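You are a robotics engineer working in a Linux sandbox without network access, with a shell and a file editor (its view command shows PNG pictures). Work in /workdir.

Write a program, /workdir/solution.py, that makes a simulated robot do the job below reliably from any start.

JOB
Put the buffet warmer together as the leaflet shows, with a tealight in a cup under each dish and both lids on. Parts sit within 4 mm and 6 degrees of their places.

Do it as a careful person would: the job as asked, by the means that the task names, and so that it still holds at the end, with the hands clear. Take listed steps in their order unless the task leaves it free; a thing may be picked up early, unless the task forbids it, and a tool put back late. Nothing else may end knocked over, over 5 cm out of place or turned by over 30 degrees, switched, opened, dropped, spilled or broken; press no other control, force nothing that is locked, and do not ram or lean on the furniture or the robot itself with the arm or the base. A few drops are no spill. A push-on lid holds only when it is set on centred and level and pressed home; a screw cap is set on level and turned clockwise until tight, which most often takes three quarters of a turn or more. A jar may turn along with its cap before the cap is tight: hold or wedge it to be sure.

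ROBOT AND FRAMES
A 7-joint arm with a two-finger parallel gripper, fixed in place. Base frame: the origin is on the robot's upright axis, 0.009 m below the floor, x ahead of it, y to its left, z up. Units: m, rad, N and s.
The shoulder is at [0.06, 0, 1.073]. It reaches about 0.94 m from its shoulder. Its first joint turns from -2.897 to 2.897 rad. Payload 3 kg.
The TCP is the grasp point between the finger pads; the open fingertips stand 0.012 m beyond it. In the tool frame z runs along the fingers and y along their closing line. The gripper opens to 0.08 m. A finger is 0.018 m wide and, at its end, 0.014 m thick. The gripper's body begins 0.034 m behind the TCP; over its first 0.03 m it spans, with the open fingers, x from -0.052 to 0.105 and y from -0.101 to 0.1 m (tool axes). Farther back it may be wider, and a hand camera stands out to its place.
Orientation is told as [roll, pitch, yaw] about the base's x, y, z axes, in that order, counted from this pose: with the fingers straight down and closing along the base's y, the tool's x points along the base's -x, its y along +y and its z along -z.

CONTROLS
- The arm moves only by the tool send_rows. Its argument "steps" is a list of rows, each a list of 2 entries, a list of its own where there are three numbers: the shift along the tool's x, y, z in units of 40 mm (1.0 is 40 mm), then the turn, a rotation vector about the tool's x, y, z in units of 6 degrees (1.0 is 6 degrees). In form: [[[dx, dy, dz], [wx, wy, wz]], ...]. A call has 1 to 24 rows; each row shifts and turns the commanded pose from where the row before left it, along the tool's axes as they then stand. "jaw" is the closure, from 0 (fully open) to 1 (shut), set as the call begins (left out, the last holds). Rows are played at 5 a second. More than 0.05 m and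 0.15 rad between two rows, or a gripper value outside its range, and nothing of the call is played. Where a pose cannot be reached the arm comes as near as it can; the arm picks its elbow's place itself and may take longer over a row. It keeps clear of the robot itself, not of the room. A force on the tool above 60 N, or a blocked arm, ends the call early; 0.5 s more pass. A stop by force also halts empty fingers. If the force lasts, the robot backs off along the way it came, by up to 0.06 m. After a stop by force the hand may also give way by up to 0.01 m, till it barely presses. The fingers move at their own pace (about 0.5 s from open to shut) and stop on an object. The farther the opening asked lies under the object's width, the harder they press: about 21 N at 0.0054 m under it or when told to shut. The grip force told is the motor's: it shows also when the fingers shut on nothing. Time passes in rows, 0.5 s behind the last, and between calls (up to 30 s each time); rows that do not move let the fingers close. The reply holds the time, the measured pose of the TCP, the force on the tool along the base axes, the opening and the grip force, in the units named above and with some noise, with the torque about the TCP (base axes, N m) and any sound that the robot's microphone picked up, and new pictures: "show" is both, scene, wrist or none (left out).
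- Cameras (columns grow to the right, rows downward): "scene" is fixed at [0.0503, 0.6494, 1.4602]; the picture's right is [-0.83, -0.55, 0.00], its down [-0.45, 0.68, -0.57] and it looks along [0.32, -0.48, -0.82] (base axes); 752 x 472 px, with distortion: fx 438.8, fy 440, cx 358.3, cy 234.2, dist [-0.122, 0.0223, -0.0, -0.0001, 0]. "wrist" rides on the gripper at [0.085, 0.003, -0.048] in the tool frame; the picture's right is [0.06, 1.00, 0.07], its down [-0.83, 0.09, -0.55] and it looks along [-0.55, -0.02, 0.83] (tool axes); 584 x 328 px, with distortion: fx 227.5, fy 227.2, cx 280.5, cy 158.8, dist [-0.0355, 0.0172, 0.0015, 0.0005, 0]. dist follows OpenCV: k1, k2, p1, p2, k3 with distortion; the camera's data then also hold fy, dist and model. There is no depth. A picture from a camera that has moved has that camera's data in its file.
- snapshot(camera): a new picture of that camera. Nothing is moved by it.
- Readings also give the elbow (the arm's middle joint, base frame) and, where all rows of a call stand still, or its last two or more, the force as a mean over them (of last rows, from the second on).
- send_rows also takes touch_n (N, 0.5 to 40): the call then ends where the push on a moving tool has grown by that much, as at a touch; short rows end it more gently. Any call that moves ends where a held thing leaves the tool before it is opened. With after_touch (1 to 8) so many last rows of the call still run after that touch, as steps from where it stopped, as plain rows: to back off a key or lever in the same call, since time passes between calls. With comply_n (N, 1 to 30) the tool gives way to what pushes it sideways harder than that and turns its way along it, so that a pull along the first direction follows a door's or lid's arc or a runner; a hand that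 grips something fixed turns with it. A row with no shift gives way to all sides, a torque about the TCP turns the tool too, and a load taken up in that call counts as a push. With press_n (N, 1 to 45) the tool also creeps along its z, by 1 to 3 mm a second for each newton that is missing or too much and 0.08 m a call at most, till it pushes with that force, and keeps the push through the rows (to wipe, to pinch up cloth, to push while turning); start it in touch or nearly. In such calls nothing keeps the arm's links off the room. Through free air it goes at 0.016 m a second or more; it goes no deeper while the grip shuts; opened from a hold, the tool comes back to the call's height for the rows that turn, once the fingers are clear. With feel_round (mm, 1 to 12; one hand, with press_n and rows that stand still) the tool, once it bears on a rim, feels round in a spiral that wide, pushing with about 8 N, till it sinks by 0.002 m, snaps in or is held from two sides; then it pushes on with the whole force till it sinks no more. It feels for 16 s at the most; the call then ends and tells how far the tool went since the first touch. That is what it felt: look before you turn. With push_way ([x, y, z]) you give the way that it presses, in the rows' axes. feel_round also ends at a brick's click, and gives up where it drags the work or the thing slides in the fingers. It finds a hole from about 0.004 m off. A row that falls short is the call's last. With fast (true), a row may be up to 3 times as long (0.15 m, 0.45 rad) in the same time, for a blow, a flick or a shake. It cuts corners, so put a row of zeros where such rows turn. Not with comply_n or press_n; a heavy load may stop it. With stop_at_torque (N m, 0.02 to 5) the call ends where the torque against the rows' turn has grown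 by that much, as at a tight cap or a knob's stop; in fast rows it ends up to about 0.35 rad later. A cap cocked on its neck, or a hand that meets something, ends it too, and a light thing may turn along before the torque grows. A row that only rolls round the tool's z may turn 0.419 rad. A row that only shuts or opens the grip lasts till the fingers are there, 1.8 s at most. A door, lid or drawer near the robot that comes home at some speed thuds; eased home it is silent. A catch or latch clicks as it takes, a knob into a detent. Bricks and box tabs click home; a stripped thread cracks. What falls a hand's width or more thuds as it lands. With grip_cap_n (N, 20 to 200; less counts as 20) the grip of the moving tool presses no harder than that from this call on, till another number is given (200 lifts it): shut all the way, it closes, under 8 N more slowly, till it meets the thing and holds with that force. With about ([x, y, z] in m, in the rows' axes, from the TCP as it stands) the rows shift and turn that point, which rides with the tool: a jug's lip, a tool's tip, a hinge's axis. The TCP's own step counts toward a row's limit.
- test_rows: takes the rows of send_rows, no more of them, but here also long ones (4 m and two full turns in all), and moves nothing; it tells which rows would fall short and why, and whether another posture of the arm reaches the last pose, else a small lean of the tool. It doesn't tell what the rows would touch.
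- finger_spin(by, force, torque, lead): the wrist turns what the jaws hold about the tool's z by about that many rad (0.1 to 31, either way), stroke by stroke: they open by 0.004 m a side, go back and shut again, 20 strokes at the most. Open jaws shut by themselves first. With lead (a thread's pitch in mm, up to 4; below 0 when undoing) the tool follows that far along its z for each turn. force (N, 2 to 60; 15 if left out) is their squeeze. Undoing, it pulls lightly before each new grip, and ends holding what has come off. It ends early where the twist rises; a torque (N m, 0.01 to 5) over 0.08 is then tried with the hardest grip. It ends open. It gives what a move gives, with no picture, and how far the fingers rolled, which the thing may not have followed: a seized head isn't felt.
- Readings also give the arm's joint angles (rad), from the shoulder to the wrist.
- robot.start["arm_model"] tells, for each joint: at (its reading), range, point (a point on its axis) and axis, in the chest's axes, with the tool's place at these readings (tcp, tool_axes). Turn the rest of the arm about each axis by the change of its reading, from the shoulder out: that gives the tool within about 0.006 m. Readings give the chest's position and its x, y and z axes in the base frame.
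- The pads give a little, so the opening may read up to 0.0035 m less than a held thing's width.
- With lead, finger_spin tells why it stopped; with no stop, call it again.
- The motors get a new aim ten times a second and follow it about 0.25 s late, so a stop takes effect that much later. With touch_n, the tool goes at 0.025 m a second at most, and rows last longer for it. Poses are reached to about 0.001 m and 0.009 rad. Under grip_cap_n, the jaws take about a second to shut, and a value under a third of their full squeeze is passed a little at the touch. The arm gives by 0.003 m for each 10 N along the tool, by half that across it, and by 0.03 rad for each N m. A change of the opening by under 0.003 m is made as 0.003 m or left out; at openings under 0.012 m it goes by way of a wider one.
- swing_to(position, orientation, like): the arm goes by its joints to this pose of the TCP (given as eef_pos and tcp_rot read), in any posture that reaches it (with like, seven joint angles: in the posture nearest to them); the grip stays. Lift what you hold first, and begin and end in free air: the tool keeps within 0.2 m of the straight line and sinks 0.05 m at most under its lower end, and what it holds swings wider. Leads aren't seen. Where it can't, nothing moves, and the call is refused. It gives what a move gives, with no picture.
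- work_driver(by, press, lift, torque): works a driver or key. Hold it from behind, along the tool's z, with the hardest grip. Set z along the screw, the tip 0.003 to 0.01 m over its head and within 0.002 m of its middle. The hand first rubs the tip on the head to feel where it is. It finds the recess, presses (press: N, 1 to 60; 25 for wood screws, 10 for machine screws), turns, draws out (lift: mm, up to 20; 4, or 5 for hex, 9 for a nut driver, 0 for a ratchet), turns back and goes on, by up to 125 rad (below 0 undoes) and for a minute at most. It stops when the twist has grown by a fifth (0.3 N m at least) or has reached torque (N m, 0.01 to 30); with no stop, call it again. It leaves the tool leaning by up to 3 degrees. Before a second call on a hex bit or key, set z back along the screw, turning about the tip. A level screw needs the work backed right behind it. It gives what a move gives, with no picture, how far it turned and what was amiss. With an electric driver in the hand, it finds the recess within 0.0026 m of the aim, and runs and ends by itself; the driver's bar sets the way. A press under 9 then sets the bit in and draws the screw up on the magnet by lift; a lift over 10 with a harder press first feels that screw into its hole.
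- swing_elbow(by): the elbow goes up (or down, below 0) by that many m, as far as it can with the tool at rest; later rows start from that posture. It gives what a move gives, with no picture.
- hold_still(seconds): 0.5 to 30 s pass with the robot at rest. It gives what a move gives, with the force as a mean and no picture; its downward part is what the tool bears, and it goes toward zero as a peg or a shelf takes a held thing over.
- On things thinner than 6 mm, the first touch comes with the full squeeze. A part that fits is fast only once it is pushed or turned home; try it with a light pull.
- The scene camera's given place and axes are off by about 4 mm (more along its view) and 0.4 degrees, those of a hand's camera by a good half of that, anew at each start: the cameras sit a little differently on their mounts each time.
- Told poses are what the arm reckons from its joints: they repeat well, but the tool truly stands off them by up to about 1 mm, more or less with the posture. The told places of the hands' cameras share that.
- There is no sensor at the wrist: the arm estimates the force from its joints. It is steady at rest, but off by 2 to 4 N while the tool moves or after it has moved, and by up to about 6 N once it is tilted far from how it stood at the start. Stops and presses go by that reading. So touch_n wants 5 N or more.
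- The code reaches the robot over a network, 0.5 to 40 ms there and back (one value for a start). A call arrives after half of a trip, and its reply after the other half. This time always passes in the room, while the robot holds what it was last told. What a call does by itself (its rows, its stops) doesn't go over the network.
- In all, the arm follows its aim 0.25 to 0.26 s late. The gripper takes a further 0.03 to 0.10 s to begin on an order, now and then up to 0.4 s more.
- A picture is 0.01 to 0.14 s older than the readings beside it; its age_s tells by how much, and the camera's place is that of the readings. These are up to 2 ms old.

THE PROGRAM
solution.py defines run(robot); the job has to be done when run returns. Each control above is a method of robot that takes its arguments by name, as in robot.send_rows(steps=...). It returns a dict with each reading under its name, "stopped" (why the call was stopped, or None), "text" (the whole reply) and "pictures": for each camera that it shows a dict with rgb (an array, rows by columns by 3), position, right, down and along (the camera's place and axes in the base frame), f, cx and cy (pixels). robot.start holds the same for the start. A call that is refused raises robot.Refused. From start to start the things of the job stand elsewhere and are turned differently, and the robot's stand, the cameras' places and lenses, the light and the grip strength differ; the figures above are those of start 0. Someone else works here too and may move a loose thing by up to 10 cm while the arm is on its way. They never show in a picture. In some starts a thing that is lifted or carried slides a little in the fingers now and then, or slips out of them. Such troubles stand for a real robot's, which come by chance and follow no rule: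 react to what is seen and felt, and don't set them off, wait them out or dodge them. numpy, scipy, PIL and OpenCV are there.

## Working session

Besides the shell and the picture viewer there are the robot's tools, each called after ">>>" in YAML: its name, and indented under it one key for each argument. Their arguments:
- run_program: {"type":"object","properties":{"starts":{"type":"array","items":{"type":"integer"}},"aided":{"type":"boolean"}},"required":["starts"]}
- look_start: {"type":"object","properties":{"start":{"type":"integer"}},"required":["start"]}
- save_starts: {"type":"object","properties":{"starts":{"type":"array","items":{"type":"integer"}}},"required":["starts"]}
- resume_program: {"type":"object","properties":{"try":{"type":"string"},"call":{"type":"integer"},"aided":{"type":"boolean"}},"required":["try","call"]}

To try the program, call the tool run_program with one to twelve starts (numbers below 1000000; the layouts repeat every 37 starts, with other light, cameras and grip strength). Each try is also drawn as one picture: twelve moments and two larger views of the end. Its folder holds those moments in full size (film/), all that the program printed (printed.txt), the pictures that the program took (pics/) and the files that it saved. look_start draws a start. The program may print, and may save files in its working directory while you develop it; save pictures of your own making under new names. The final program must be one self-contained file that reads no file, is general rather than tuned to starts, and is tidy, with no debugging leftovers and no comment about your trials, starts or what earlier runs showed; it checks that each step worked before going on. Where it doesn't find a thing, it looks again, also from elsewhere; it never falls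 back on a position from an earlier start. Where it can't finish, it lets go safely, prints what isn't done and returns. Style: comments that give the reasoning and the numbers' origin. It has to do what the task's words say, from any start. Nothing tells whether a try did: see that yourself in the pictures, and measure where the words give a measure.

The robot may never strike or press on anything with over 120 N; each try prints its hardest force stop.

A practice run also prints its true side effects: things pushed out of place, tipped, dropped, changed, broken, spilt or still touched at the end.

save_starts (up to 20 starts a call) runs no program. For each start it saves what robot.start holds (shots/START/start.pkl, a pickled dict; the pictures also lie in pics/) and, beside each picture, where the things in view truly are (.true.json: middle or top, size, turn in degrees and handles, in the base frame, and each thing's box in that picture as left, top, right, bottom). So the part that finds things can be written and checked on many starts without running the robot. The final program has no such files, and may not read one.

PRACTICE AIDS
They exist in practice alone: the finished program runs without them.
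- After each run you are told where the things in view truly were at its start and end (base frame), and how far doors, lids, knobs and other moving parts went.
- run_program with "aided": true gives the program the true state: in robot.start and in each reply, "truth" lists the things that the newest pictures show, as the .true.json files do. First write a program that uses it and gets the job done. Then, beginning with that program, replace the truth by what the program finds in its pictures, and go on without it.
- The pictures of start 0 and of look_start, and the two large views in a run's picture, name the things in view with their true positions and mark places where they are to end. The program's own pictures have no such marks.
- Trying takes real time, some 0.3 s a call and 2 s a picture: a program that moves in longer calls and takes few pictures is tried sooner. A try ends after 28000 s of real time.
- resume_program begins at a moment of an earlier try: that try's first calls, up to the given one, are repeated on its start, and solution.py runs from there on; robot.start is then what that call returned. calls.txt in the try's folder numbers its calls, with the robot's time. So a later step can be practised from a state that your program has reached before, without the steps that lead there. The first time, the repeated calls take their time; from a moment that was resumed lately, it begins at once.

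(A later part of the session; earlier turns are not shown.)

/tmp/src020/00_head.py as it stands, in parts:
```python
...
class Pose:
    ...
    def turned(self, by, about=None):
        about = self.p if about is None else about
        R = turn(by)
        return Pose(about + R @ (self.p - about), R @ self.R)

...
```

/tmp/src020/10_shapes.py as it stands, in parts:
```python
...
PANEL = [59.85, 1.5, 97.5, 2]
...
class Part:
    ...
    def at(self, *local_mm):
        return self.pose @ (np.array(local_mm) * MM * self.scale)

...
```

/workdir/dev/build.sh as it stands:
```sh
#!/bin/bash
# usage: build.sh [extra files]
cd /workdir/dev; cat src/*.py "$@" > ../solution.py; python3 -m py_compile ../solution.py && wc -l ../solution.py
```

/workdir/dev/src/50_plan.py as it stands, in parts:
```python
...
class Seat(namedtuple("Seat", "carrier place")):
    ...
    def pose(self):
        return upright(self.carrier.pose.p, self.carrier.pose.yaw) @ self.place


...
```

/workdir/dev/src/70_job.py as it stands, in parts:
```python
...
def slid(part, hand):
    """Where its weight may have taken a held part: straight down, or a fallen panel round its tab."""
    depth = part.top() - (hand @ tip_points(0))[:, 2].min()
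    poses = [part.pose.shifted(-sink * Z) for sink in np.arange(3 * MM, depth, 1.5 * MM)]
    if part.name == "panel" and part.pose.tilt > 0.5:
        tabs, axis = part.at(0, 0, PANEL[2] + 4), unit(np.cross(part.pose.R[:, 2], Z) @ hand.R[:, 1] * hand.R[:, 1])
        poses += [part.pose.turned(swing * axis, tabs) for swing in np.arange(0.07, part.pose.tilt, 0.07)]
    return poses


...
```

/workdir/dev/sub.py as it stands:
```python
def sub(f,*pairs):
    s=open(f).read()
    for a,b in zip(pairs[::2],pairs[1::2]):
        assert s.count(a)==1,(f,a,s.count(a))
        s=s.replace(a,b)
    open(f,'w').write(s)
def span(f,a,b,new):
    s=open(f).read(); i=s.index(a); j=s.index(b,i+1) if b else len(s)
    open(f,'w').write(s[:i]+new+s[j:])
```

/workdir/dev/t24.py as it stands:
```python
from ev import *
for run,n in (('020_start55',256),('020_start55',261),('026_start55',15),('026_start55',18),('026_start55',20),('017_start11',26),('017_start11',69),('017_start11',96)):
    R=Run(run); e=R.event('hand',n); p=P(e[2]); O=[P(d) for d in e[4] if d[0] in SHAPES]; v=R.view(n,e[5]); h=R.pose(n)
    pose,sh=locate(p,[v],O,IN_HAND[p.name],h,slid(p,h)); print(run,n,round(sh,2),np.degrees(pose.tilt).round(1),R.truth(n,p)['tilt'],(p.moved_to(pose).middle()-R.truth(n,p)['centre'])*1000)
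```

>>> resume_program:
  try: "022_start55"
  call: 242
  aided: true

```text
start 55: the program ran to its end; ended at 580 s after 67 calls; force stops 0; side effects: none; picture: runs/027_start55/film.png
truly, at the start (base frame, m): warmer base middle [0.511, 0.477, 0.745], turned -46.0 degrees; top frame middle [0.403, 0.345, 0.747], turned -45.0 degrees; side panel middle [0.679, 0.25, 0.792], turned 118.0 degrees; burner cup middle [0.797, 0.194, 0.74], turned -168.0 degrees; tealight middle [0.592, 0.296, 0.749], turned 52.0 degrees; small steel dish middle [0.243, 0.768, 0.764], turned 143.0 degrees; small steel lid middle [0.341, 0.647, 0.756], turned -79.0 degrees; side panel middle [0.734, 0.288, 0.792], turned 103.0 degrees; burner cup middle [0.637, 0.22, 0.748], turned 146.0 degrees; tealight middle [0.71, 0.151, 0.748], turned -33.0 degrees; small steel dish middle [0.254, 0.528, 0.764], turned 52.0 degrees; small steel lid middle [0.158, 0.648, 0.756], turned -83.0 degrees; serving board middle [0.254, 0.649, 0.736], turned -44.0 degrees
truly, at the end (base frame, m): warmer base middle [0.511, 0.477, 0.745], turned -46.0 degrees; top frame middle [0.403, 0.345, 0.747], turned -45.0 degrees; side panel middle [0.591, 0.393, 0.793], turned -136.0 degrees; burner cup middle [0.549, 0.437, 0.749], turned 121.0 degrees; tealight middle [0.549, 0.438, 0.756], turned -38.0 degrees; small steel dish middle [0.243, 0.768, 0.764], turned 143.0 degrees; small steel lid middle [0.341, 0.647, 0.756], turned -79.0 degrees; side panel middle [0.428, 0.563, 0.793], turned 44.0 degrees; burner cup middle [0.473, 0.516, 0.749], turned -147.0 degrees; tealight middle [0.472, 0.517, 0.756], turned 55.0 degrees; small steel dish middle [0.254, 0.528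, 0.764], turned 52.0 degrees; small steel lid middle [0.158, 0.648, 0.756], turned -83.0 degrees; serving board middle [0.254, 0.649, 0.736], turned -44.0 degrees; buffet warmer leaflet middle [0.719, 0.656, 0.865], turned -48.0 degrees; slotted board middle [0.659, 0.236, 0.744], turned -49.0 degrees
67 c 0,-0,z18 0,-0,z18|t -0,0,z25 -1,-0,z25|p -1,-1,z63t2 -2,0,z63t2|f 20,-169,z16|d -341,9,z33 -160,-149,z33|l -186,-4,z25 -313,-135,z25
```

```bash
cd /workdir; cut -c1-200 runs/027_start55/notes.txt | tail -n +6 | head -40
```

```text
  5 track panel 2 0.86 [-0.0, 0.0, -0.0] err [0.3, 0.2, 0.2] tilt 99.9/100
  5 PICK panel cost 2.31 [-32.7, 9.5, 100.7] lean [  0. 130.  -0.] q [ 0.34  1.21  0.    1.11 -0.63  0.4  -2.39] ('board', 0)
  9 track panel 1 0.72 [-0.1, 0.4, 0.0] err [0.2, 0.3, 0.3] tilt 99.9/100
 17   held 0.0205 31.8 [ 0.627  1.255 -0.407  1.148  0.12   0.346 -2.779]
 19   in hand panel 0.8 [-2.4, -0.1, -0.6] [-0.3 16.4  0. ] foot [-15.1, -0.4, 25.5] 0.0206 err [-0.3, -0.0, -0.1] tilt 83.6/83 before err [-0.5, 1.7, 14.5] tilt 99.9/83
 22   in hand panel 0.8 [-4.3, -0.2, -2.0] [-0.5 23.8  0.1] foot [-8.4, -0.4, 40.7] 0.0206 err [0.2, 0.8, -1.4] tilt 59.8/60 before err [-6.1, 2.5, 17.6] tilt 83.5/60
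 24   in hand panel 0.55 [-6.0, 0.0, -2.1] [-0.1 39.9 -0.1] foot [25.0, 0.2, 64.3] 0.0205 err [-1.1, 0.7, -2.0] tilt 69.4/70 before err [-2.5, 0.7, 31.5] tilt 109.4/70
 27   in hand panel 0.42 [0.0, 0.0, 0.0] [ 0. -0.  0.] foot [0.0, 0.0, 0.0] 0.0205 err [-1.6, 2.4, -1.6] tilt 0.3/4 before err [-1.6, 2.4, -1.6] tilt 0.3/4
 27 track base 1 0.83 [0.3, 0.2, 0.0] err [0.4, 0.5, 0.3] tilt 0.1/0
 34    send_rows stopped in row 7: the force on the tool changed by as much as was aske [0.4046, 0.5418, 0.8667] [-0.1, 1.8, -1.3] 0.0205
 35   down False [0.9, 0.2, 16.7] [-0.7  2.1 -2.7]
 37   in hand panel 0.44 [0.0, 0.0, 0.0] [ 0. -0.  0.] foot [0.0, 0.0, 0.0] 0.0205 err [-1.3, 1.8, -1.5] tilt 0.2/4 before err [-1.3, 1.8, -1.5] tilt 0.2/4
 37 track base 1 0.83 [-0.1, -0.1, 0.0] err [0.3, 0.4, 0.3] tilt 0.1/0
 40    send_rows stopped in row 7: the force on the tool changed by as much as was aske [0.4047, 0.5418, 0.8674] [0.3, 1.9, 0.1] 0.0205
 41   down False [0.5, -0.2, 16.4] [-0.6  2.  -1.9]
 43   in hand panel 0.43 [0.0, 0.0, 0.0] [ 0. -0.  0.] foot [0.0, 0.0, 0.0] 0.0205 err [-1.4, 2.1, -2.0] tilt 0.3/3 before err [-1.4, 2.1, -2.0] tilt 0.3/3
 43 track base 1 0.82 [-0.0, -0.1, 0.0] err [0.2, 0.3, 0.3] tilt 0.1/0
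 47    send_rows stopped in row 7: the force on the tool changed by as much as was aske [0.4025, 0.5414, 0.8668] [0.1, 0.7, 0.5] 0.0205
 48   down False [-1.4, 1.0, 16.4] [ 0.2  1.3 -0.8]
 50   in hand panel 0.63 [0.3, 0.1, -1.4] [-0.1  4.2  0. ] foot [5.9, 0.2, 4.5] 0.0205 err [0.5, -0.4, -0.0] tilt 4.3/4 before err [-1.8, 2.2, -1.5] tilt 0.1/4
 50 track base 1 0.94 [-0.2, 0.2, 0.0] err [0.1, 0.5, 0.3] tilt 0.1/0
 57   down True [1.2, -1.2, -0.3] [-0.3  1.8 -1.2]
 66 track panel 2 0.82 [0.0, -0.0, -0.0] err [0.2, -0.2, 0.5] tilt 2.3/2
 66   seat panel [-0.2, -1.8, 0.3] tilt 2.3 yaw -0.1
 67 c 0,-0,z18 0,-0,z18|t -0,0,z25 -1,-0,z25|p -1,-1,z63t2 -2,0,z63t2|f 20,-169,z16|d -341,9,z33 -160,-149,z33|l -186,-4,z25 -313,-135,z25
```

```bash
cd /workdir/dev; python3 - <<'E'
from sub import *
f='src/70_job.py'
span(f,'''    if part.name == "panel" and part.pose.tilt > 0.5:
        tabs''','''    return poses''','''    across = part.pose.R[:, 0]
    if part.name == "panel" and abs(across @ hand.R[:, 1]) > 0.7:
        axis = across * np.copysign(1, np.cross(part.pose.R[:, 2], Z) @ across)
        poses += [part.pose.turned(swing * axis, part.at(0, 0, PANEL[2] + 4))
                  for swing in np.arange(-0.15, part.pose.tilt + 0.15, 0.05)]
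''')
E
sed -i "s/('026_start55',15),/('027_start55',24),('027_start55',27),('027_start55',37),/" t24.py; python3 t24.py; ./build.sh x_log.py
```

```text
020_start55 256 0.73 83.8 83 [ 0.5065 -0.9113  0.4226]
020_start55 261 0.75 53.5 53 [-1.2462  0.4402  0.0837]
027_start55 24 0.58 69.5 70 [-0.5972  0.2994 -1.8165]
027_start55 27 0.61 4.4 4 [ 1.1613 -0.6154 -0.745 ]
027_start55 37 0.64 4.3 4 [ 1.2917 -1.0864  0.0016]
026_start55 18 0.77 57.5 58 [ 0.6636  0.2922 -1.1322]
026_start55 20 0.49 61.6 62 [3.7984 1.0244 0.8616]
017_start11 26 0.79 90.5 90 [-0.5218  0.7342  0.3682]
017_start11 69 0.66 89.0 90 [-0.4027 -0.9308 -0.1522]
017_start11 96 0.68 90.0 90 [-1.3152 -0.6536  0.1189]
1971 ../solution.py
```

>>> run_program:
  starts: [40,41,43,44,45,46,50,51,52,56,74,75]
  aided: true

```text
start 40: the program ran to its end; ended at 763 s after 436 calls; force stops 0; side effects: none; picture: runs/028_start40/film.png
truly, at the start (base frame, m): warmer base middle [0.526, 0.47, 0.754], turned -67.0 degrees; top frame middle [0.399, 0.34, 0.756], turned -57.0 degrees; side panel middle [0.678, 0.23, 0.803], turned 152.0 degrees; burner cup middle [0.516, 0.196, 0.757], turned -142.0 degrees; tealight middle [0.575, 0.224, 0.761], turned 144.0 degrees; small steel dish middle [0.234, 0.768, 0.774], turned 52.0 degrees; small steel lid middle [0.125, 0.667, 0.766], turned -169.0 degrees; side panel middle [0.706, 0.269, 0.803], turned 129.0 degrees; burner cup middle [0.641, 0.059, 0.749], turned -51.0 degrees; tealight middle [0.765, 0.16, 0.753], turned -16.0 degrees; small steel dish middle [0.35, 0.685, 0.774], turned 140.0 degrees; small steel lid middle [0.236, 0.583, 0.766], turned 144.0 degrees; serving board middle [0.236, 0.676, 0.745], turned -42.0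 degrees
truly, at the end (base frame, m): warmer base middle [0.526, 0.47, 0.754], turned -67.0 degrees; top frame middle [0.526, 0.469, 0.863], turned -67.0 degrees; side panel middle [0.573, 0.358, 0.804], turned -157.0 degrees; small steel dish middle [0.547, 0.418, 0.829], turned -67.0 degrees; small steel lid middle [0.548, 0.418, 0.864], turned 113.0 degrees; side panel middle [0.478, 0.582, 0.804], turned -157.0 degrees; small steel dish middle [0.505, 0.521, 0.829], turned -67.0 degrees; small steel lid middle [0.504, 0.522, 0.864], turned 113.0 degrees; buffet warmer leaflet middle [0.8, 0.58, 0.874], turned -56.0 degrees; serving board middle [0.236, 0.676, 0.745], turned -42.0 degrees; slotted board middle [0.629, 0.206, 0.753], turned -51.0 degrees
433 The buffet warmer is complete.
436 c -1,-0,z17 0,-1,z17|t 0,-1,z25 0,0,z25|p -0,-0,z63 -0,-0,z63|f 1,-0,z122|d -1,-1,z88 2,1,z88|l -0,-0,z123 0,0,z123

start 41: the program ran to its end; ended at 1234 s after 703 calls; force stops 0; side effects: none; picture: runs/028_start41/film.png
truly, at the start (base frame, m): warmer base middle [0.556, 0.573, 0.754], turned -49.0 degrees; top frame middle [0.427, 0.445, 0.755], turned -57.0 degrees; side panel middle [0.711, 0.361, 0.801], turned 129.0 degrees; burner cup middle [0.826, 0.278, 0.748], turned 6.0 degrees; tealight middle [0.666, 0.362, 0.76], turned 150.0 degrees; small steel dish middle [0.153, 0.737, 0.773], turned 169.0 degrees; small steel lid middle [0.262, 0.632, 0.765], turned 140.0 degrees; side panel middle [0.749, 0.392, 0.801], turned 129.0 degrees; burner cup middle [0.584, 0.305, 0.756], turned 98.0 degrees; tealight middle [0.712, 0.189, 0.752], turned 72.0 degrees; small steel dish middle [0.283, 0.816, 0.773], turned 51.0 degrees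; small steel lid middle [0.383, 0.722, 0.765], turned -51.0 degrees; slotted board middle [0.673, 0.33, 0.752], turned -51.0 degrees
truly, at the end (base frame, m): warmer base middle [0.557, 0.573, 0.754], turned -49.0 degrees; top frame middle [0.557, 0.572, 0.86], turned -49.0 degrees; side panel middle [0.636, 0.483, 0.802], turned -139.0 degrees; small steel dish middle [0.519, 0.613, 0.826], turned 131.0 degrees; small steel lid middle [0.593, 0.53, 0.861], turned 131.0 degrees; side panel middle [0.479, 0.663, 0.802], turned -139.0 degrees; small steel dish middle [0.593, 0.53, 0.826], turned -49.0 degrees; small steel lid middle [0.519, 0.613, 0.861], turned -49.0 degrees; buffet warmer leaflet middle [0.756, 0.747, 0.873], turned -66.0 degrees; serving board middle [0.288, 0.73, 0.744], turned -51.0 degrees; slotted board middle [0.673, 0.33, 0.752], turned -51.0 degrees
233 Setback: the panel does not go into its seat.
337 Setback: the panel does not go into its seat.
626 Setback: the part slipped out of the fingers.
700 The buffet warmer is complete.
703 c 1,-0,z17 0,0,z17|t 0,0,z26 -0,-0,z26|p 0,1,z63 0,0,z63|f 1,-1,z123|d 1,-2,z88 0,-1,z88|l 0,-1,z124 1,-2,z124

start 43: the program ran to its end; ended at 735 s after 414 calls; force stops 0; side effects: none; picture: runs/028_start43/film.png
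truly, at the start (base frame, m): warmer base middle [0.49, 0.44, 0.755], turned -41.0 degrees; top frame middle [0.346, 0.361, 0.757], turned -40.0 degrees; side panel middle [0.614, 0.217, 0.801], turned 114.0 degrees; burner cup middle [0.492, 0.199, 0.757], turned 36.0 degrees; tealight middle [0.547, 0.185, 0.761], turned -113.0 degrees; small steel dish middle [0.274, 0.825, 0.772], turned 140.0 degrees; small steel lid middle [0.084, 0.649, 0.765], turned 87.0 degrees; side panel middle [0.674, 0.243, 0.801], turned 124.0 degrees; burner cup middle [0.649, 0.099, 0.75], turned 47.0 degrees; tealight middle [0.718, 0.139, 0.754], turned 166.0 degrees; small steel dish middle [0.317, 0.661, 0.774], turned 68.0 degrees; small steel lid middle [0.173, 0.539, 0.765], turned 125.0 degrees; serving board middle [0.205, 0.65, 0.746], turned -52.0 degrees
truly, at the end (base frame, m): warmer base middle [0.49, 0.439, 0.755], turned -41.0 degrees; top frame middle [0.49, 0.439, 0.858], turned -41.0 degrees; side panel middle [0.576, 0.363, 0.802], turned -131.0 degrees; small steel dish middle [0.45, 0.474, 0.825], turned 140.0 degrees; small steel lid middle [0.531, 0.405, 0.859], turned -41.0 degrees; side panel middle [0.403, 0.515, 0.802], turned -131.0 degrees; small steel dish middle [0.53, 0.404, 0.825], turned -41.0 degrees; small steel lid middle [0.449, 0.474, 0.859], turned 140.0 degrees; slotted board middle [0.59, 0.2, 0.754], turned -56.0 degrees; buffet warmer leaflet middle [0.714, 0.642, 0.875], turned -53.0 degrees
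411 The buffet warmer is complete.
414 c 0,0,z17 -1,0,z17|t -0,1,z25 -1,0,z25|p -0,-1,z64 -0,0,z64|f 0,0,z123|d 1,0,z88 -1,-0,z88|l -0,1,z124 -0,-0,z124

start 44: the program ran to its end; ended at 722 s after 410 calls; force stops 0; side effects: none; picture: runs/028_start44/film.png
truly, at the start (base frame, m): warmer base middle [0.617, 0.385, 0.761], turned -50.0 degrees; top frame middle [0.475, 0.269, 0.763], turned -50.0 degrees; side panel middle [0.769, 0.179, 0.807], turned -88.0 degrees; burner cup middle [0.643, 0.147, 0.764], turned 81.0 degrees; tealight middle [0.705, 0.189, 0.767], turned -43.0 degrees; small steel dish middle [0.421, 0.707, 0.78], turned 37.0 degrees; small steel lid middle [0.484, 0.577, 0.772], turned 104.0 degrees; side panel middle [0.805, 0.233, 0.807], turned 134.0 degrees; burner cup middle [0.728, 0.09, 0.764], turned 8.0 degrees; tealight middle [0.805, 0.048, 0.76], turned 160.0 degrees; small steel dish middle [0.279, 0.635, 0.78], turned -98.0 degrees; small steel lid middle [0.364, 0.497, 0.772], turned 147.0 degrees
truly, at the end (base frame, m): warmer base middle [0.617, 0.385, 0.761], turned -50.0 degrees; top frame middle [0.617, 0.385, 0.863], turned -49.0 degrees; side panel middle [0.542, 0.472, 0.808], turned -140.0 degrees; burner cup middle [0.582, 0.426, 0.765], turned 94.0 degrees; tealight middle [0.582, 0.426, 0.772], turned 13.0 degrees; small steel dish middle [0.651, 0.344, 0.831], turned -49.0 degrees; small steel lid middle [0.652, 0.345, 0.864], turned 130.0 degrees; side panel middle [0.691, 0.299, 0.808], turned -140.0 degrees; burner cup middle [0.651, 0.345, 0.765], turned 49.0 degrees; tealight middle [0.651, 0.345, 0.772], turned -155.0 degrees; small steel dish middle [0.582, 0.425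, 0.831], turned -49.0 degrees; small steel lid middle [0.582, 0.425, 0.864], turned 131.0 degrees; slotted board middle [0.737, 0.153, 0.76], turned -49.0 degrees; buffet warmer leaflet middle [0.894, 0.514, 0.881], turned -46.0 degrees; serving board middle [0.389, 0.593, 0.752], turned -48.0 degrees
407 The buffet warmer is complete.
410 c -1,-0,z17 -1,0,z17|t -1,-0,z25 -1,0,z25|p -1,-2,z63 -1,1,z63|f 0,0,z122|d -0,-0,z88 0,-1,z88|l -0,1,z123 0,-1,z123

start 45: the program ran to its end; ended at 2683 s after 1182 calls; force stops 0; side effects: none; picture: runs/028_start45/film.png
truly, at the start (base frame, m): warmer base middle [0.453, 0.59, 0.75], turned -33.0 degrees; top frame middle [0.331, 0.457, 0.751], turned -49.0 degrees; side panel middle [0.603, 0.409, 0.795], turned 142.0 degrees; burner cup middle [0.648, 0.22, 0.745], turned -99.0 degrees; tealight middle [0.515, 0.304, 0.756], turned -153.0 degrees; small steel dish middle [0.177, 0.805, 0.769], turned -127.0 degrees; small steel lid middle [0.283, 0.666, 0.761], turned -65.0 degrees; side panel middle [0.623, 0.457, 0.795], turned 147.0 degrees; burner cup middle [0.729, 0.334, 0.745], turned -117.0 degrees; tealight middle [0.588, 0.286, 0.756], turned -156.0 degrees; small steel dish middle [0.043, 0.723, 0.769], turned 83.0 degrees; small steel lid middle [0.146, 0.622, 0.761], turned -58.0 degrees; slotted board middle [0.568, 0.363, 0.749], turned -34.0 degrees
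truly, at the end (base frame, m): warmer base middle [0.47, 0.588, 0.75], turned -33.0 degrees; top frame middle [0.473, 0.588, 0.851], turned -33.0 degrees; side panel middle [0.378, 0.65, 0.796], turned -123.0 degrees; small steel dish middle [0.517, 0.559, 0.819], turned 147.0 degrees; small steel lid middle [0.518, 0.558, 0.852], turned -32.0 degrees; side panel middle [0.566, 0.526, 0.796], turned -123.0 degrees; small steel dish middle [0.429, 0.615, 0.819], turned -33.0 degrees; small steel lid middle [0.428, 0.616, 0.852], turned -34.0 degrees; buffet warmer leaflet middle [0.685, 0.743, 0.87], turned -46.0 degrees; slotted board middle [0.568, 0.362, 0.749], turned -34.0 degrees; serving board middle [0.142, 0.72, 0.742], turned -51.0 degrees
85 Setback: the part slipped out of the fingers.
201 Setback: a panel is not where it should be.
283 Setback: the panel does not yet sit right.
308 Setback: the part slipped out of the fingers.
332 Setback: the part slipped out of the fingers.
382 Setback: the part slipped out of the fingers.
431 Setback: the part slipped out of the fingers.
456 Setback: the part slipped out of the fingers.
505 Setback: the part slipped out of the fingers.
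551 Setback: the fingers missed the panel.
595 Setback: the panel does not yet sit right.
626 Setback: the part slipped out of the fingers.
696 Setback: the panel does not yet sit right.
725 Setback: the part slipped out of the fingers.
791 Setback: the panel does not yet sit right.
905 Setback: the part slipped out of the fingers.
1017 Setback: the dish does not yet sit right.
1042 Setback: the fingers missed the dish.
1179 The buffet warmer is complete.
1182 c 1,-1,z16 0,0,z16|t -1,-1,z25 1,-0,z25|p 2,2,z63t2 1,0,z63t1|f 3,2,z122|d 2,1,z88 4,0,z88|l 4,1,z123 2,1,z123

start 46: the program ran to its end; ended at 849 s after 492 calls; force stops 0; side effects: none; picture: runs/028_start46/film.png
truly, at the start (base frame, m): warmer base middle [0.567, 0.477, 0.75], turned -49.0 degrees; top frame middle [0.435, 0.369, 0.752], turned 124.0 degrees; side panel middle [0.724, 0.281, 0.798], turned 133.0 degrees; burner cup middle [0.577, 0.235, 0.752], turned 41.0 degrees; tealight middle [0.682, 0.084, 0.749], turned 30.0 degrees; small steel dish middle [0.236, 0.55, 0.769], turned 71.0 degrees; small steel lid middle [0.145, 0.682, 0.761], turned -171.0 degrees; side panel middle [0.748, 0.313, 0.798], turned 133.0 degrees; burner cup middle [0.661, 0.16, 0.752], turned 144.0 degrees; tealight middle [0.634, 0.267, 0.756], turned 79.0 degrees; small steel dish middle [0.364, 0.65, 0.769], turned -21.0 degrees; small steel lid middle [0.267, 0.769, 0.761], turned 103.0 degrees
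truly, at the end (base frame, m): warmer base middle [0.567, 0.476, 0.75], turned -49.0 degrees; top frame middle [0.567, 0.476, 0.855], turned 131.0 degrees; side panel middle [0.644, 0.387, 0.798], turned -139.0 degrees; small steel dish middle [0.531, 0.517, 0.822], turned -49.0 degrees; small steel lid middle [0.603, 0.433, 0.857], turned 131.0 degrees; side panel middle [0.491, 0.567, 0.798], turned -139.0 degrees; small steel dish middle [0.603, 0.434, 0.822], turned -49.0 degrees; small steel lid middle [0.531, 0.518, 0.857], turned 131.0 degrees; buffet warmer leaflet middle [0.838, 0.563, 0.87], turned -61.0 degrees; slotted board middle [0.678, 0.248, 0.749], turned -47.0 degrees; serving board middle [0.274, 0.66, 0.741], turned -57.0 degrees
328 Setback: the hand met something on its way to the dish.
489 The buffet warmer is complete.
492 c -0,2,z17 1,0,z17|t -0,0,z25 0,-0,z25|p -0,-0,z63 -0,2,z63|f 0,0,z122|d 1,-0,z88 0,-0,z88|l 1,-1,z124 -0,0,z124

start 50: the program ran to its end; ended at 960 s after 571 calls; force stops 0; side effects: none; picture: runs/028_start50/film.png
truly, at the start (base frame, m): warmer base middle [0.551, 0.543, 0.754], turned -44.0 degrees; top frame middle [0.427, 0.441, 0.755], turned -47.0 degrees; side panel middle [0.691, 0.3, 0.8], turned -93.0 degrees; burner cup middle [0.552, 0.263, 0.756], turned 122.0 degrees; tealight middle [0.604, 0.207, 0.76], turned 16.0 degrees; small steel dish middle [0.29, 0.811, 0.772], turned 131.0 degrees; small steel lid middle [0.185, 0.719, 0.764], turned -139.0 degrees; side panel middle [0.746, 0.323, 0.8], turned 122.0 degrees; burner cup middle [0.686, 0.139, 0.748], turned -96.0 degrees; tealight middle [0.651, 0.293, 0.76], turned -3.0 degrees; small steel dish middle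 [0.385, 0.717, 0.772], turned -170.0 degrees; small steel lid middle [0.274, 0.631, 0.764], turned -46.0 degrees; slotted board middle [0.649, 0.278, 0.752], turned -62.0 degrees
truly, at the end (base frame, m): warmer base middle [0.551, 0.543, 0.754], turned -44.0 degrees; top frame middle [0.551, 0.543, 0.855], turned -44.0 degrees; side panel middle [0.633, 0.463, 0.801], turned -134.0 degrees; small steel dish middle [0.512, 0.581, 0.824], turned 136.0 degrees; small steel lid middle [0.59, 0.505, 0.857], turned 135.0 degrees; side panel middle [0.468, 0.623, 0.801], turned -134.0 degrees; small steel dish middle [0.589, 0.505, 0.824], turned 135.0 degrees; small steel lid middle [0.513, 0.581, 0.857], turned -44.0 degrees; buffet warmer leaflet middle [0.769, 0.678, 0.874], turned -57.0 degrees; slotted board middle [0.649, 0.278, 0.752], turned -62.0 degrees
335 Setback: the frame does not go into its seat.
568 The buffet warmer is complete.
571 c -0,-0,z17 0,-1,z17|t -1,-0,z24 -1,0,z24|p -0,-1,z64 -1,-0,z64|f 0,0,z121|d -1,0,z88 0,-1,z88|l 1,-0,z123 -0,1,z123

start 51: the program ran to its end; ended at 973 s after 561 calls; force stops 0; side effects: none; picture: runs/028_start51/film.png
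truly, at the start (base frame, m): warmer base middle [0.443, 0.543, 0.757], turned -49.0 degrees; top frame middle [0.306, 0.437, 0.758], turned -50.0 degrees; side panel middle [0.623, 0.378, 0.805], turned 136.0 degrees; burner cup middle [0.588, 0.286, 0.759], turned 73.0 degrees; tealight middle [0.568, 0.337, 0.763], turned 16.0 degrees; small steel dish middle [0.133, 0.575, 0.777], turned -118.0 degrees; small steel lid middle [0.225, 0.674, 0.769], turned -139.0 degrees; side panel middle [0.656, 0.413, 0.805], turned 136.0 degrees; burner cup middle [0.656, 0.211, 0.752], turned 112.0 degrees; tealight middle [0.714, 0.286, 0.756], turned -29.0 degrees; small steel dish middle [0.029, 0.685, 0.777], turned 146.0 degrees; small steel lid middle [0.187, 0.81, 0.769], turned -157.0 degrees; serving board middle [0.136, 0.677, 0.748], turned -47.0 degrees
truly, at the end (base frame, m): warmer base middle [0.443, 0.545, 0.757], turned -48.0 degrees; top frame middle [0.442, 0.546, 0.862], turned -48.0 degrees; side panel middle [0.521, 0.457, 0.805], turned -138.0 degrees; small steel dish middle [0.479, 0.504, 0.829], turned 132.0 degrees; small steel lid middle [0.479, 0.504, 0.864], turned 132.0 degrees; side panel middle [0.364, 0.634, 0.805], turned -138.0 degrees; small steel dish middle [0.406, 0.586, 0.829], turned 132.0 degrees; small steel lid middle [0.405, 0.587, 0.864], turned 132.0 degrees; buffet warmer leaflet middle [0.625, 0.742, 0.877], turned -46.0 degrees; serving board middle [0.136, 0.677, 0.748], turned -47.0 degrees; slotted board middle [0.589, 0.342, 0.756], turned -44.0 degrees
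371 Setback: the frame does not go into its seat.
558 The buffet warmer is complete.
561 c -0,0,z16 1,1,z16|t -1,-1,z25 1,-1,z25|p -1,-1,z63 -0,1,z63|f -1,-0,z121|d -1,-1,z87 0,-0,z87|l -1,-1,z124 -1,-0,z124

start 52: the program ran to its end; ended at 763 s after 430 calls; force stops 0; side effects: none; picture: runs/028_start52/film.png
truly, at the start (base frame, m): warmer base middle [0.545, 0.344, 0.745], turned -54.0 degrees; top frame middle [0.412, 0.271, 0.747], turned -53.0 degrees; side panel middle [0.697, 0.141, 0.791], turned 116.0 degrees; burner cup middle [0.567, 0.141, 0.748], turned -174.0 degrees; tealight middle [0.659, -0.031, 0.744], turned -74.0 degrees; small steel dish middle [0.308, 0.722, 0.764], turned -172.0 degrees; small steel lid middle [0.176, 0.642, 0.756], turned 26.0 degrees; side panel middle [0.766, 0.157, 0.791], turned 123.0 degrees; burner cup middle [0.588, 0.048, 0.748], turned -21.0 degrees; tealight middle [0.835, -0.026, 0.744], turned 9.0 degrees; small steel dish middle [0.375, 0.565, 0.764], turned 70.0 degrees; small steel lid middle [0.231, 0.462, 0.756], turned 84.0 degrees; slotted board middle [0.67, 0.111, 0.744], turned -63.0 degrees; serving board middle [0.28, 0.564, 0.737], turned -56.0 degrees
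truly, at the end (base frame, m): warmer base middle [0.545, 0.344, 0.745], turned -54.0 degrees; top frame middle [0.546, 0.344, 0.847], turned -54.0 degrees; side panel middle [0.613, 0.251, 0.792], turned -144.0 degrees; small steel dish middle [0.576, 0.3, 0.815], turned 126.0 degrees; small steel lid middle [0.576, 0.3, 0.849], turned -55.0 degrees; side panel middle [0.478, 0.437, 0.792], turned -144.0 degrees; small steel dish middle [0.513, 0.387, 0.815], turned 126.0 degrees; small steel lid middle [0.514, 0.387, 0.849], turned 126.0 degrees; buffet warmer leaflet middle [0.746, 0.542, 0.865], turned -41.0 degrees; serving board middle [0.28, 0.564, 0.737], turned -56.0 degrees; slotted board middle [0.67, 0.111, 0.744], turned -63.0 degrees
67 Setback: the cup has been moved.
427 The buffet warmer is complete.
430 c 0,-1,z17 1,0,z17|t -0,-1,z24 -1,-1,z24|p 1,0,z63 -0,0,z63|f 1,1,z121|d 0,-1,z87 -0,-1,z87|l 0,-1,z123 1,0,z123

start 56: the program ran to its end; ended at 701 s after 394 calls; force stops 0; side effects: none; picture: runs/028_start56/film.png
truly, at the start (base frame, m): warmer base middle [0.586, 0.429, 0.75], turned -56.0 degrees; top frame middle [0.451, 0.314, 0.752], turned -45.0 degrees; side panel middle [0.744, 0.202, 0.796], turned 132.0 degrees; burner cup middle [0.571, 0.18, 0.751], turned -87.0 degrees; tealight middle [0.822, 0.141, 0.749], turned -18.0 degrees; small steel dish middle [0.207, 0.695, 0.769], turned 115.0 degrees; small steel lid middle [0.345, 0.718, 0.761], turned 115.0 degrees; side panel middle [0.765, 0.212, 0.796], turned 131.0 degrees; burner cup middle [0.682, 0.052, 0.752], turned 0.0 degrees; tealight middle [0.748, 0.089, 0.753], turned -21.0 degrees; small steel dish middle [0.437, 0.584, 0.769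], turned 105.0 degrees; small steel lid middle [0.288, 0.529, 0.761], turned -152.0 degrees; slotted board middle [0.696, 0.169, 0.749], turned -51.0 degrees
truly, at the end (base frame, m): warmer base middle [0.586, 0.429, 0.75], turned -56.0 degrees; top frame middle [0.586, 0.428, 0.851], turned -56.0 degrees; side panel middle [0.65, 0.335, 0.797], turned -146.0 degrees; burner cup middle [0.556, 0.472, 0.754], turned -50.0 degrees; small steel dish middle [0.557, 0.471, 0.82], turned 124.0 degrees; small steel lid middle [0.557, 0.472, 0.853], turned 124.0 degrees; side panel middle [0.522, 0.522, 0.797], turned -146.0 degrees; burner cup middle [0.616, 0.385, 0.754], turned 88.0 degrees; small steel dish middle [0.615, 0.384, 0.82], turned 123.0 degrees; small steel lid middle [0.616, 0.384, 0.853], turned 123.0 degrees; buffet warmer leaflet middle [0.822, 0.506, 0.87], turned -55.0 degrees; slotted board middle [0.696, 0.169, 0.749], turned -51.0 degrees; serving board middle [0.342, 0.627, 0.742], turned -62.0 degrees
391 The buffet warmer is complete.
394 c 1,-1,z17 0,0,z17|t -0,-0,z25 0,-1,z25|p -0,0,z63 1,-1,z63|f 1,-1,z121|d 2,-1,z88 0,-1,z88|l 1,0,z123 1,-0,z123

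start 74: the program ran to its end; ended at 2456 s after 798 calls; force stops 0; side effects: none; picture: runs/028_start74/film.png
truly, at the start (base frame, m): warmer base middle [0.691, 0.434, 0.763], turned -55.0 degrees; top frame middle [0.548, 0.332, 0.764], turned -49.0 degrees; side panel middle [0.82, 0.205, 0.811], turned 123.0 degrees; burner cup middle [0.689, 0.145, 0.765], turned -16.0 degrees; tealight middle [0.762, 0.183, 0.769], turned -140.0 degrees; small steel dish middle [0.407, 0.769, 0.782], turned 46.0 degrees; small steel lid middle [0.326, 0.633, 0.773], turned 140.0 degrees; side panel middle [0.835, 0.227, 0.811], turned 122.0 degrees; burner cup middle [0.727, 0.094, 0.765], turned -95.0 degrees; tealight middle [0.809, 0.119, 0.769], turned 62.0 degrees; small steel dish middle [0.513, 0.646, 0.782], turned -108.0 degrees; small steel lid middle [0.424, 0.534, 0.773], turned -12.0 degrees
truly, at the end (base frame, m): warmer base middle [0.691, 0.434, 0.763], turned -55.0 degrees; top frame middle [0.548, 0.332, 0.764], turned -49.0 degrees; side panel middle [0.821, 0.203, 0.811], turned 123.0 degrees; burner cup middle [0.724, 0.386, 0.766], turned -8.0 degrees; tealight middle [0.66, 0.48, 0.774], turned -109.0 degrees; small steel dish middle [0.407, 0.769, 0.782], turned 46.0 degrees; small steel lid middle [0.326, 0.633, 0.773], turned 140.0 degrees; side panel middle [0.835, 0.227, 0.811], turned 122.0 degrees; burner cup middle [0.659, 0.48, 0.766], turned -67.0 degrees; tealight middle [0.723, 0.386, 0.781], turned -122.0 degrees; small steel dish middle [0.513, 0.646, 0.782], turned -108.0 degrees; small steel lid middle [0.424, 0.534, 0.773], turned -12.0 degrees; slotted board middle [0.778, 0.177, 0.761],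 turned -57.0 degrees; buffet warmer leaflet middle [0.937, 0.584, 0.882], turned -50.0 degrees
46 Setback: the part slipped out of the fingers.
125 Setback: the tealight has been moved.
185 Setback: the part slipped out of the fingers.
231 Setback: the tealight does not yet sit right.
264 Setback: no tealight is in sight.
298 Setback: no tealight is in sight.
340 Setback: the tealight has been moved.
392 Setback: the fingers missed the tealight.
425 Setback: no tealight is in sight.
459 Setback: no tealight is in sight.
493 Setback: no tealight is in sight.
526 Setback: no tealight is in sight.
560 Setback: no tealight is in sight.
594 Setback: no tealight is in sight.
627 Setback: no tealight is in sight.
661 Setback: no tealight is in sight.
694 Setback: no tealight is in sight.
728 Setback: no tealight is in sight.
762 Setback: no tealight is in sight.
795 Setback: no tealight is in sight.
795 Stopped, because there were too many setbacks. Not done: 1 x tealight, 2 x panel, 1 x frame, 2 x dish, 2 x lid.
798 c 2,-0,z17 1,0,z17|t 1,1,z25 1,-1,z32t90|p 143,-26,z62 131,-1,z62|f 2,-176,z15|d -381,-40,z33 -219,-24,z33|l -316,-185,z24 -178,-161,z24

start 75: the program ran to its end; ended at 807 s after 471 calls; force stops 0; side effects: none; picture: runs/028_start75/film.png
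truly, at the start (base frame, m): warmer base middle [0.422, 0.577, 0.751], turned -42.0 degrees; top frame middle [0.31, 0.436, 0.753], turned -35.0 degrees; side panel middle [0.621, 0.392, 0.798], turned 150.0 degrees; burner cup middle [0.532, 0.308, 0.754], turned 34.0 degrees; tealight middle [0.59, 0.339, 0.758], turned 152.0 degrees; small steel dish middle [0.098, 0.783, 0.771], turned 6.0 degrees; small steel lid middle [0.005, 0.664, 0.763], turned 156.0 degrees; side panel middle [0.658, 0.408, 0.798], turned 163.0 degrees; burner cup middle [0.61, 0.235, 0.754], turned 130.0 degrees; tealight middle [0.634, 0.297, 0.758], turned 45.0 degrees; small steel dish middle [0.215, 0.708, 0.771], turned 157.0 degrees; small steel lid middle [0.092, 0.577, 0.763], turned -38.0 degrees; slotted board middle [0.598, 0.35, 0.75], turned -30.0 degrees
truly, at the end (base frame, m): warmer base middle [0.422, 0.577, 0.751], turned -42.0 degrees; top frame middle [0.421, 0.577, 0.855], turned -42.0 degrees; side panel middle [0.335, 0.654, 0.799], turned -132.0 degrees; small steel dish middle [0.462, 0.539, 0.822], turned -42.0 degrees; small steel lid middle [0.381, 0.612, 0.856], turned 138.0 degrees; side panel middle [0.508, 0.499, 0.799], turned -132.0 degrees; small steel dish middle [0.381, 0.613, 0.822], turned -42.0 degrees; small steel lid middle [0.462, 0.54, 0.856], turned -42.0 degrees; buffet warmer leaflet middle [0.667, 0.694, 0.871], turned -50.0 degrees; slotted board middle [0.598, 0.35, 0.75], turned -30.0 degrees
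468 The buffet warmer is complete.
471 c 0,1,z17 -1,0,z17|t 1,-0,z24 -0,-1,z24|p 0,-1,z63 -0,-0,z63|f -1,-1,z122|d 1,-1,z87 -0,-1,z87|l 0,-1,z123 0,-1,z123
```

```bash
cd /workdir; ls; ls dev dev/src; wc -l dev/src/*.py; ls runs | tail -15
```

```text
__pycache__
dev
pics
runs
shots
solution.py
start0
view
dev:
build.sh
crops.py
dims.py
ev.py
explib.py
faces.pkl
h_all.py
h_layby.py
h_light.py
h_one.py
h_panel.py
h_regrip.py
hist.py
lib.py
mkresume.py
montage.py
ref.pkl
show.py
slides.py
src
sub.py
t1.py
t10.py
t10b.py
t11.py
t12.py
t13.py
t14.py
t15.py
t16.py
t17.py
t18.py
t19.py
t2.py
t20.py
t21.py
t22.py
t23.py
t24.py
t25.py
t3.py
t4.py
t5.py
t6.py
t7.py
t8.py
t9.py
v1.py
v2.py
v3.py
vis.py
x_common.py
x_fresh.py
x_hold.py
x_log.py
x_man.py
x_resume.py
x_survey.py

dev/src:
00_head.py
10_shapes.py
20_vision.py
30_search.py
40_arm.py
50_plan.py
60_scene.py
70_job.py
   97 dev/src/00_head.py
  303 dev/src/10_shapes.py
  268 dev/src/20_vision.py
   88 dev/src/30_search.py
  185 dev/src/40_arm.py
  273 dev/src/50_plan.py
  302 dev/src/60_scene.py
  378 dev/src/70_job.py
 1894 total
025_start55
026_start55
027_start55
028_start40
028_start41
028_start43
028_start44
028_start45
028_start46
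028_start50
028_start51
028_start52
028_start56
028_start74
028_start75
```

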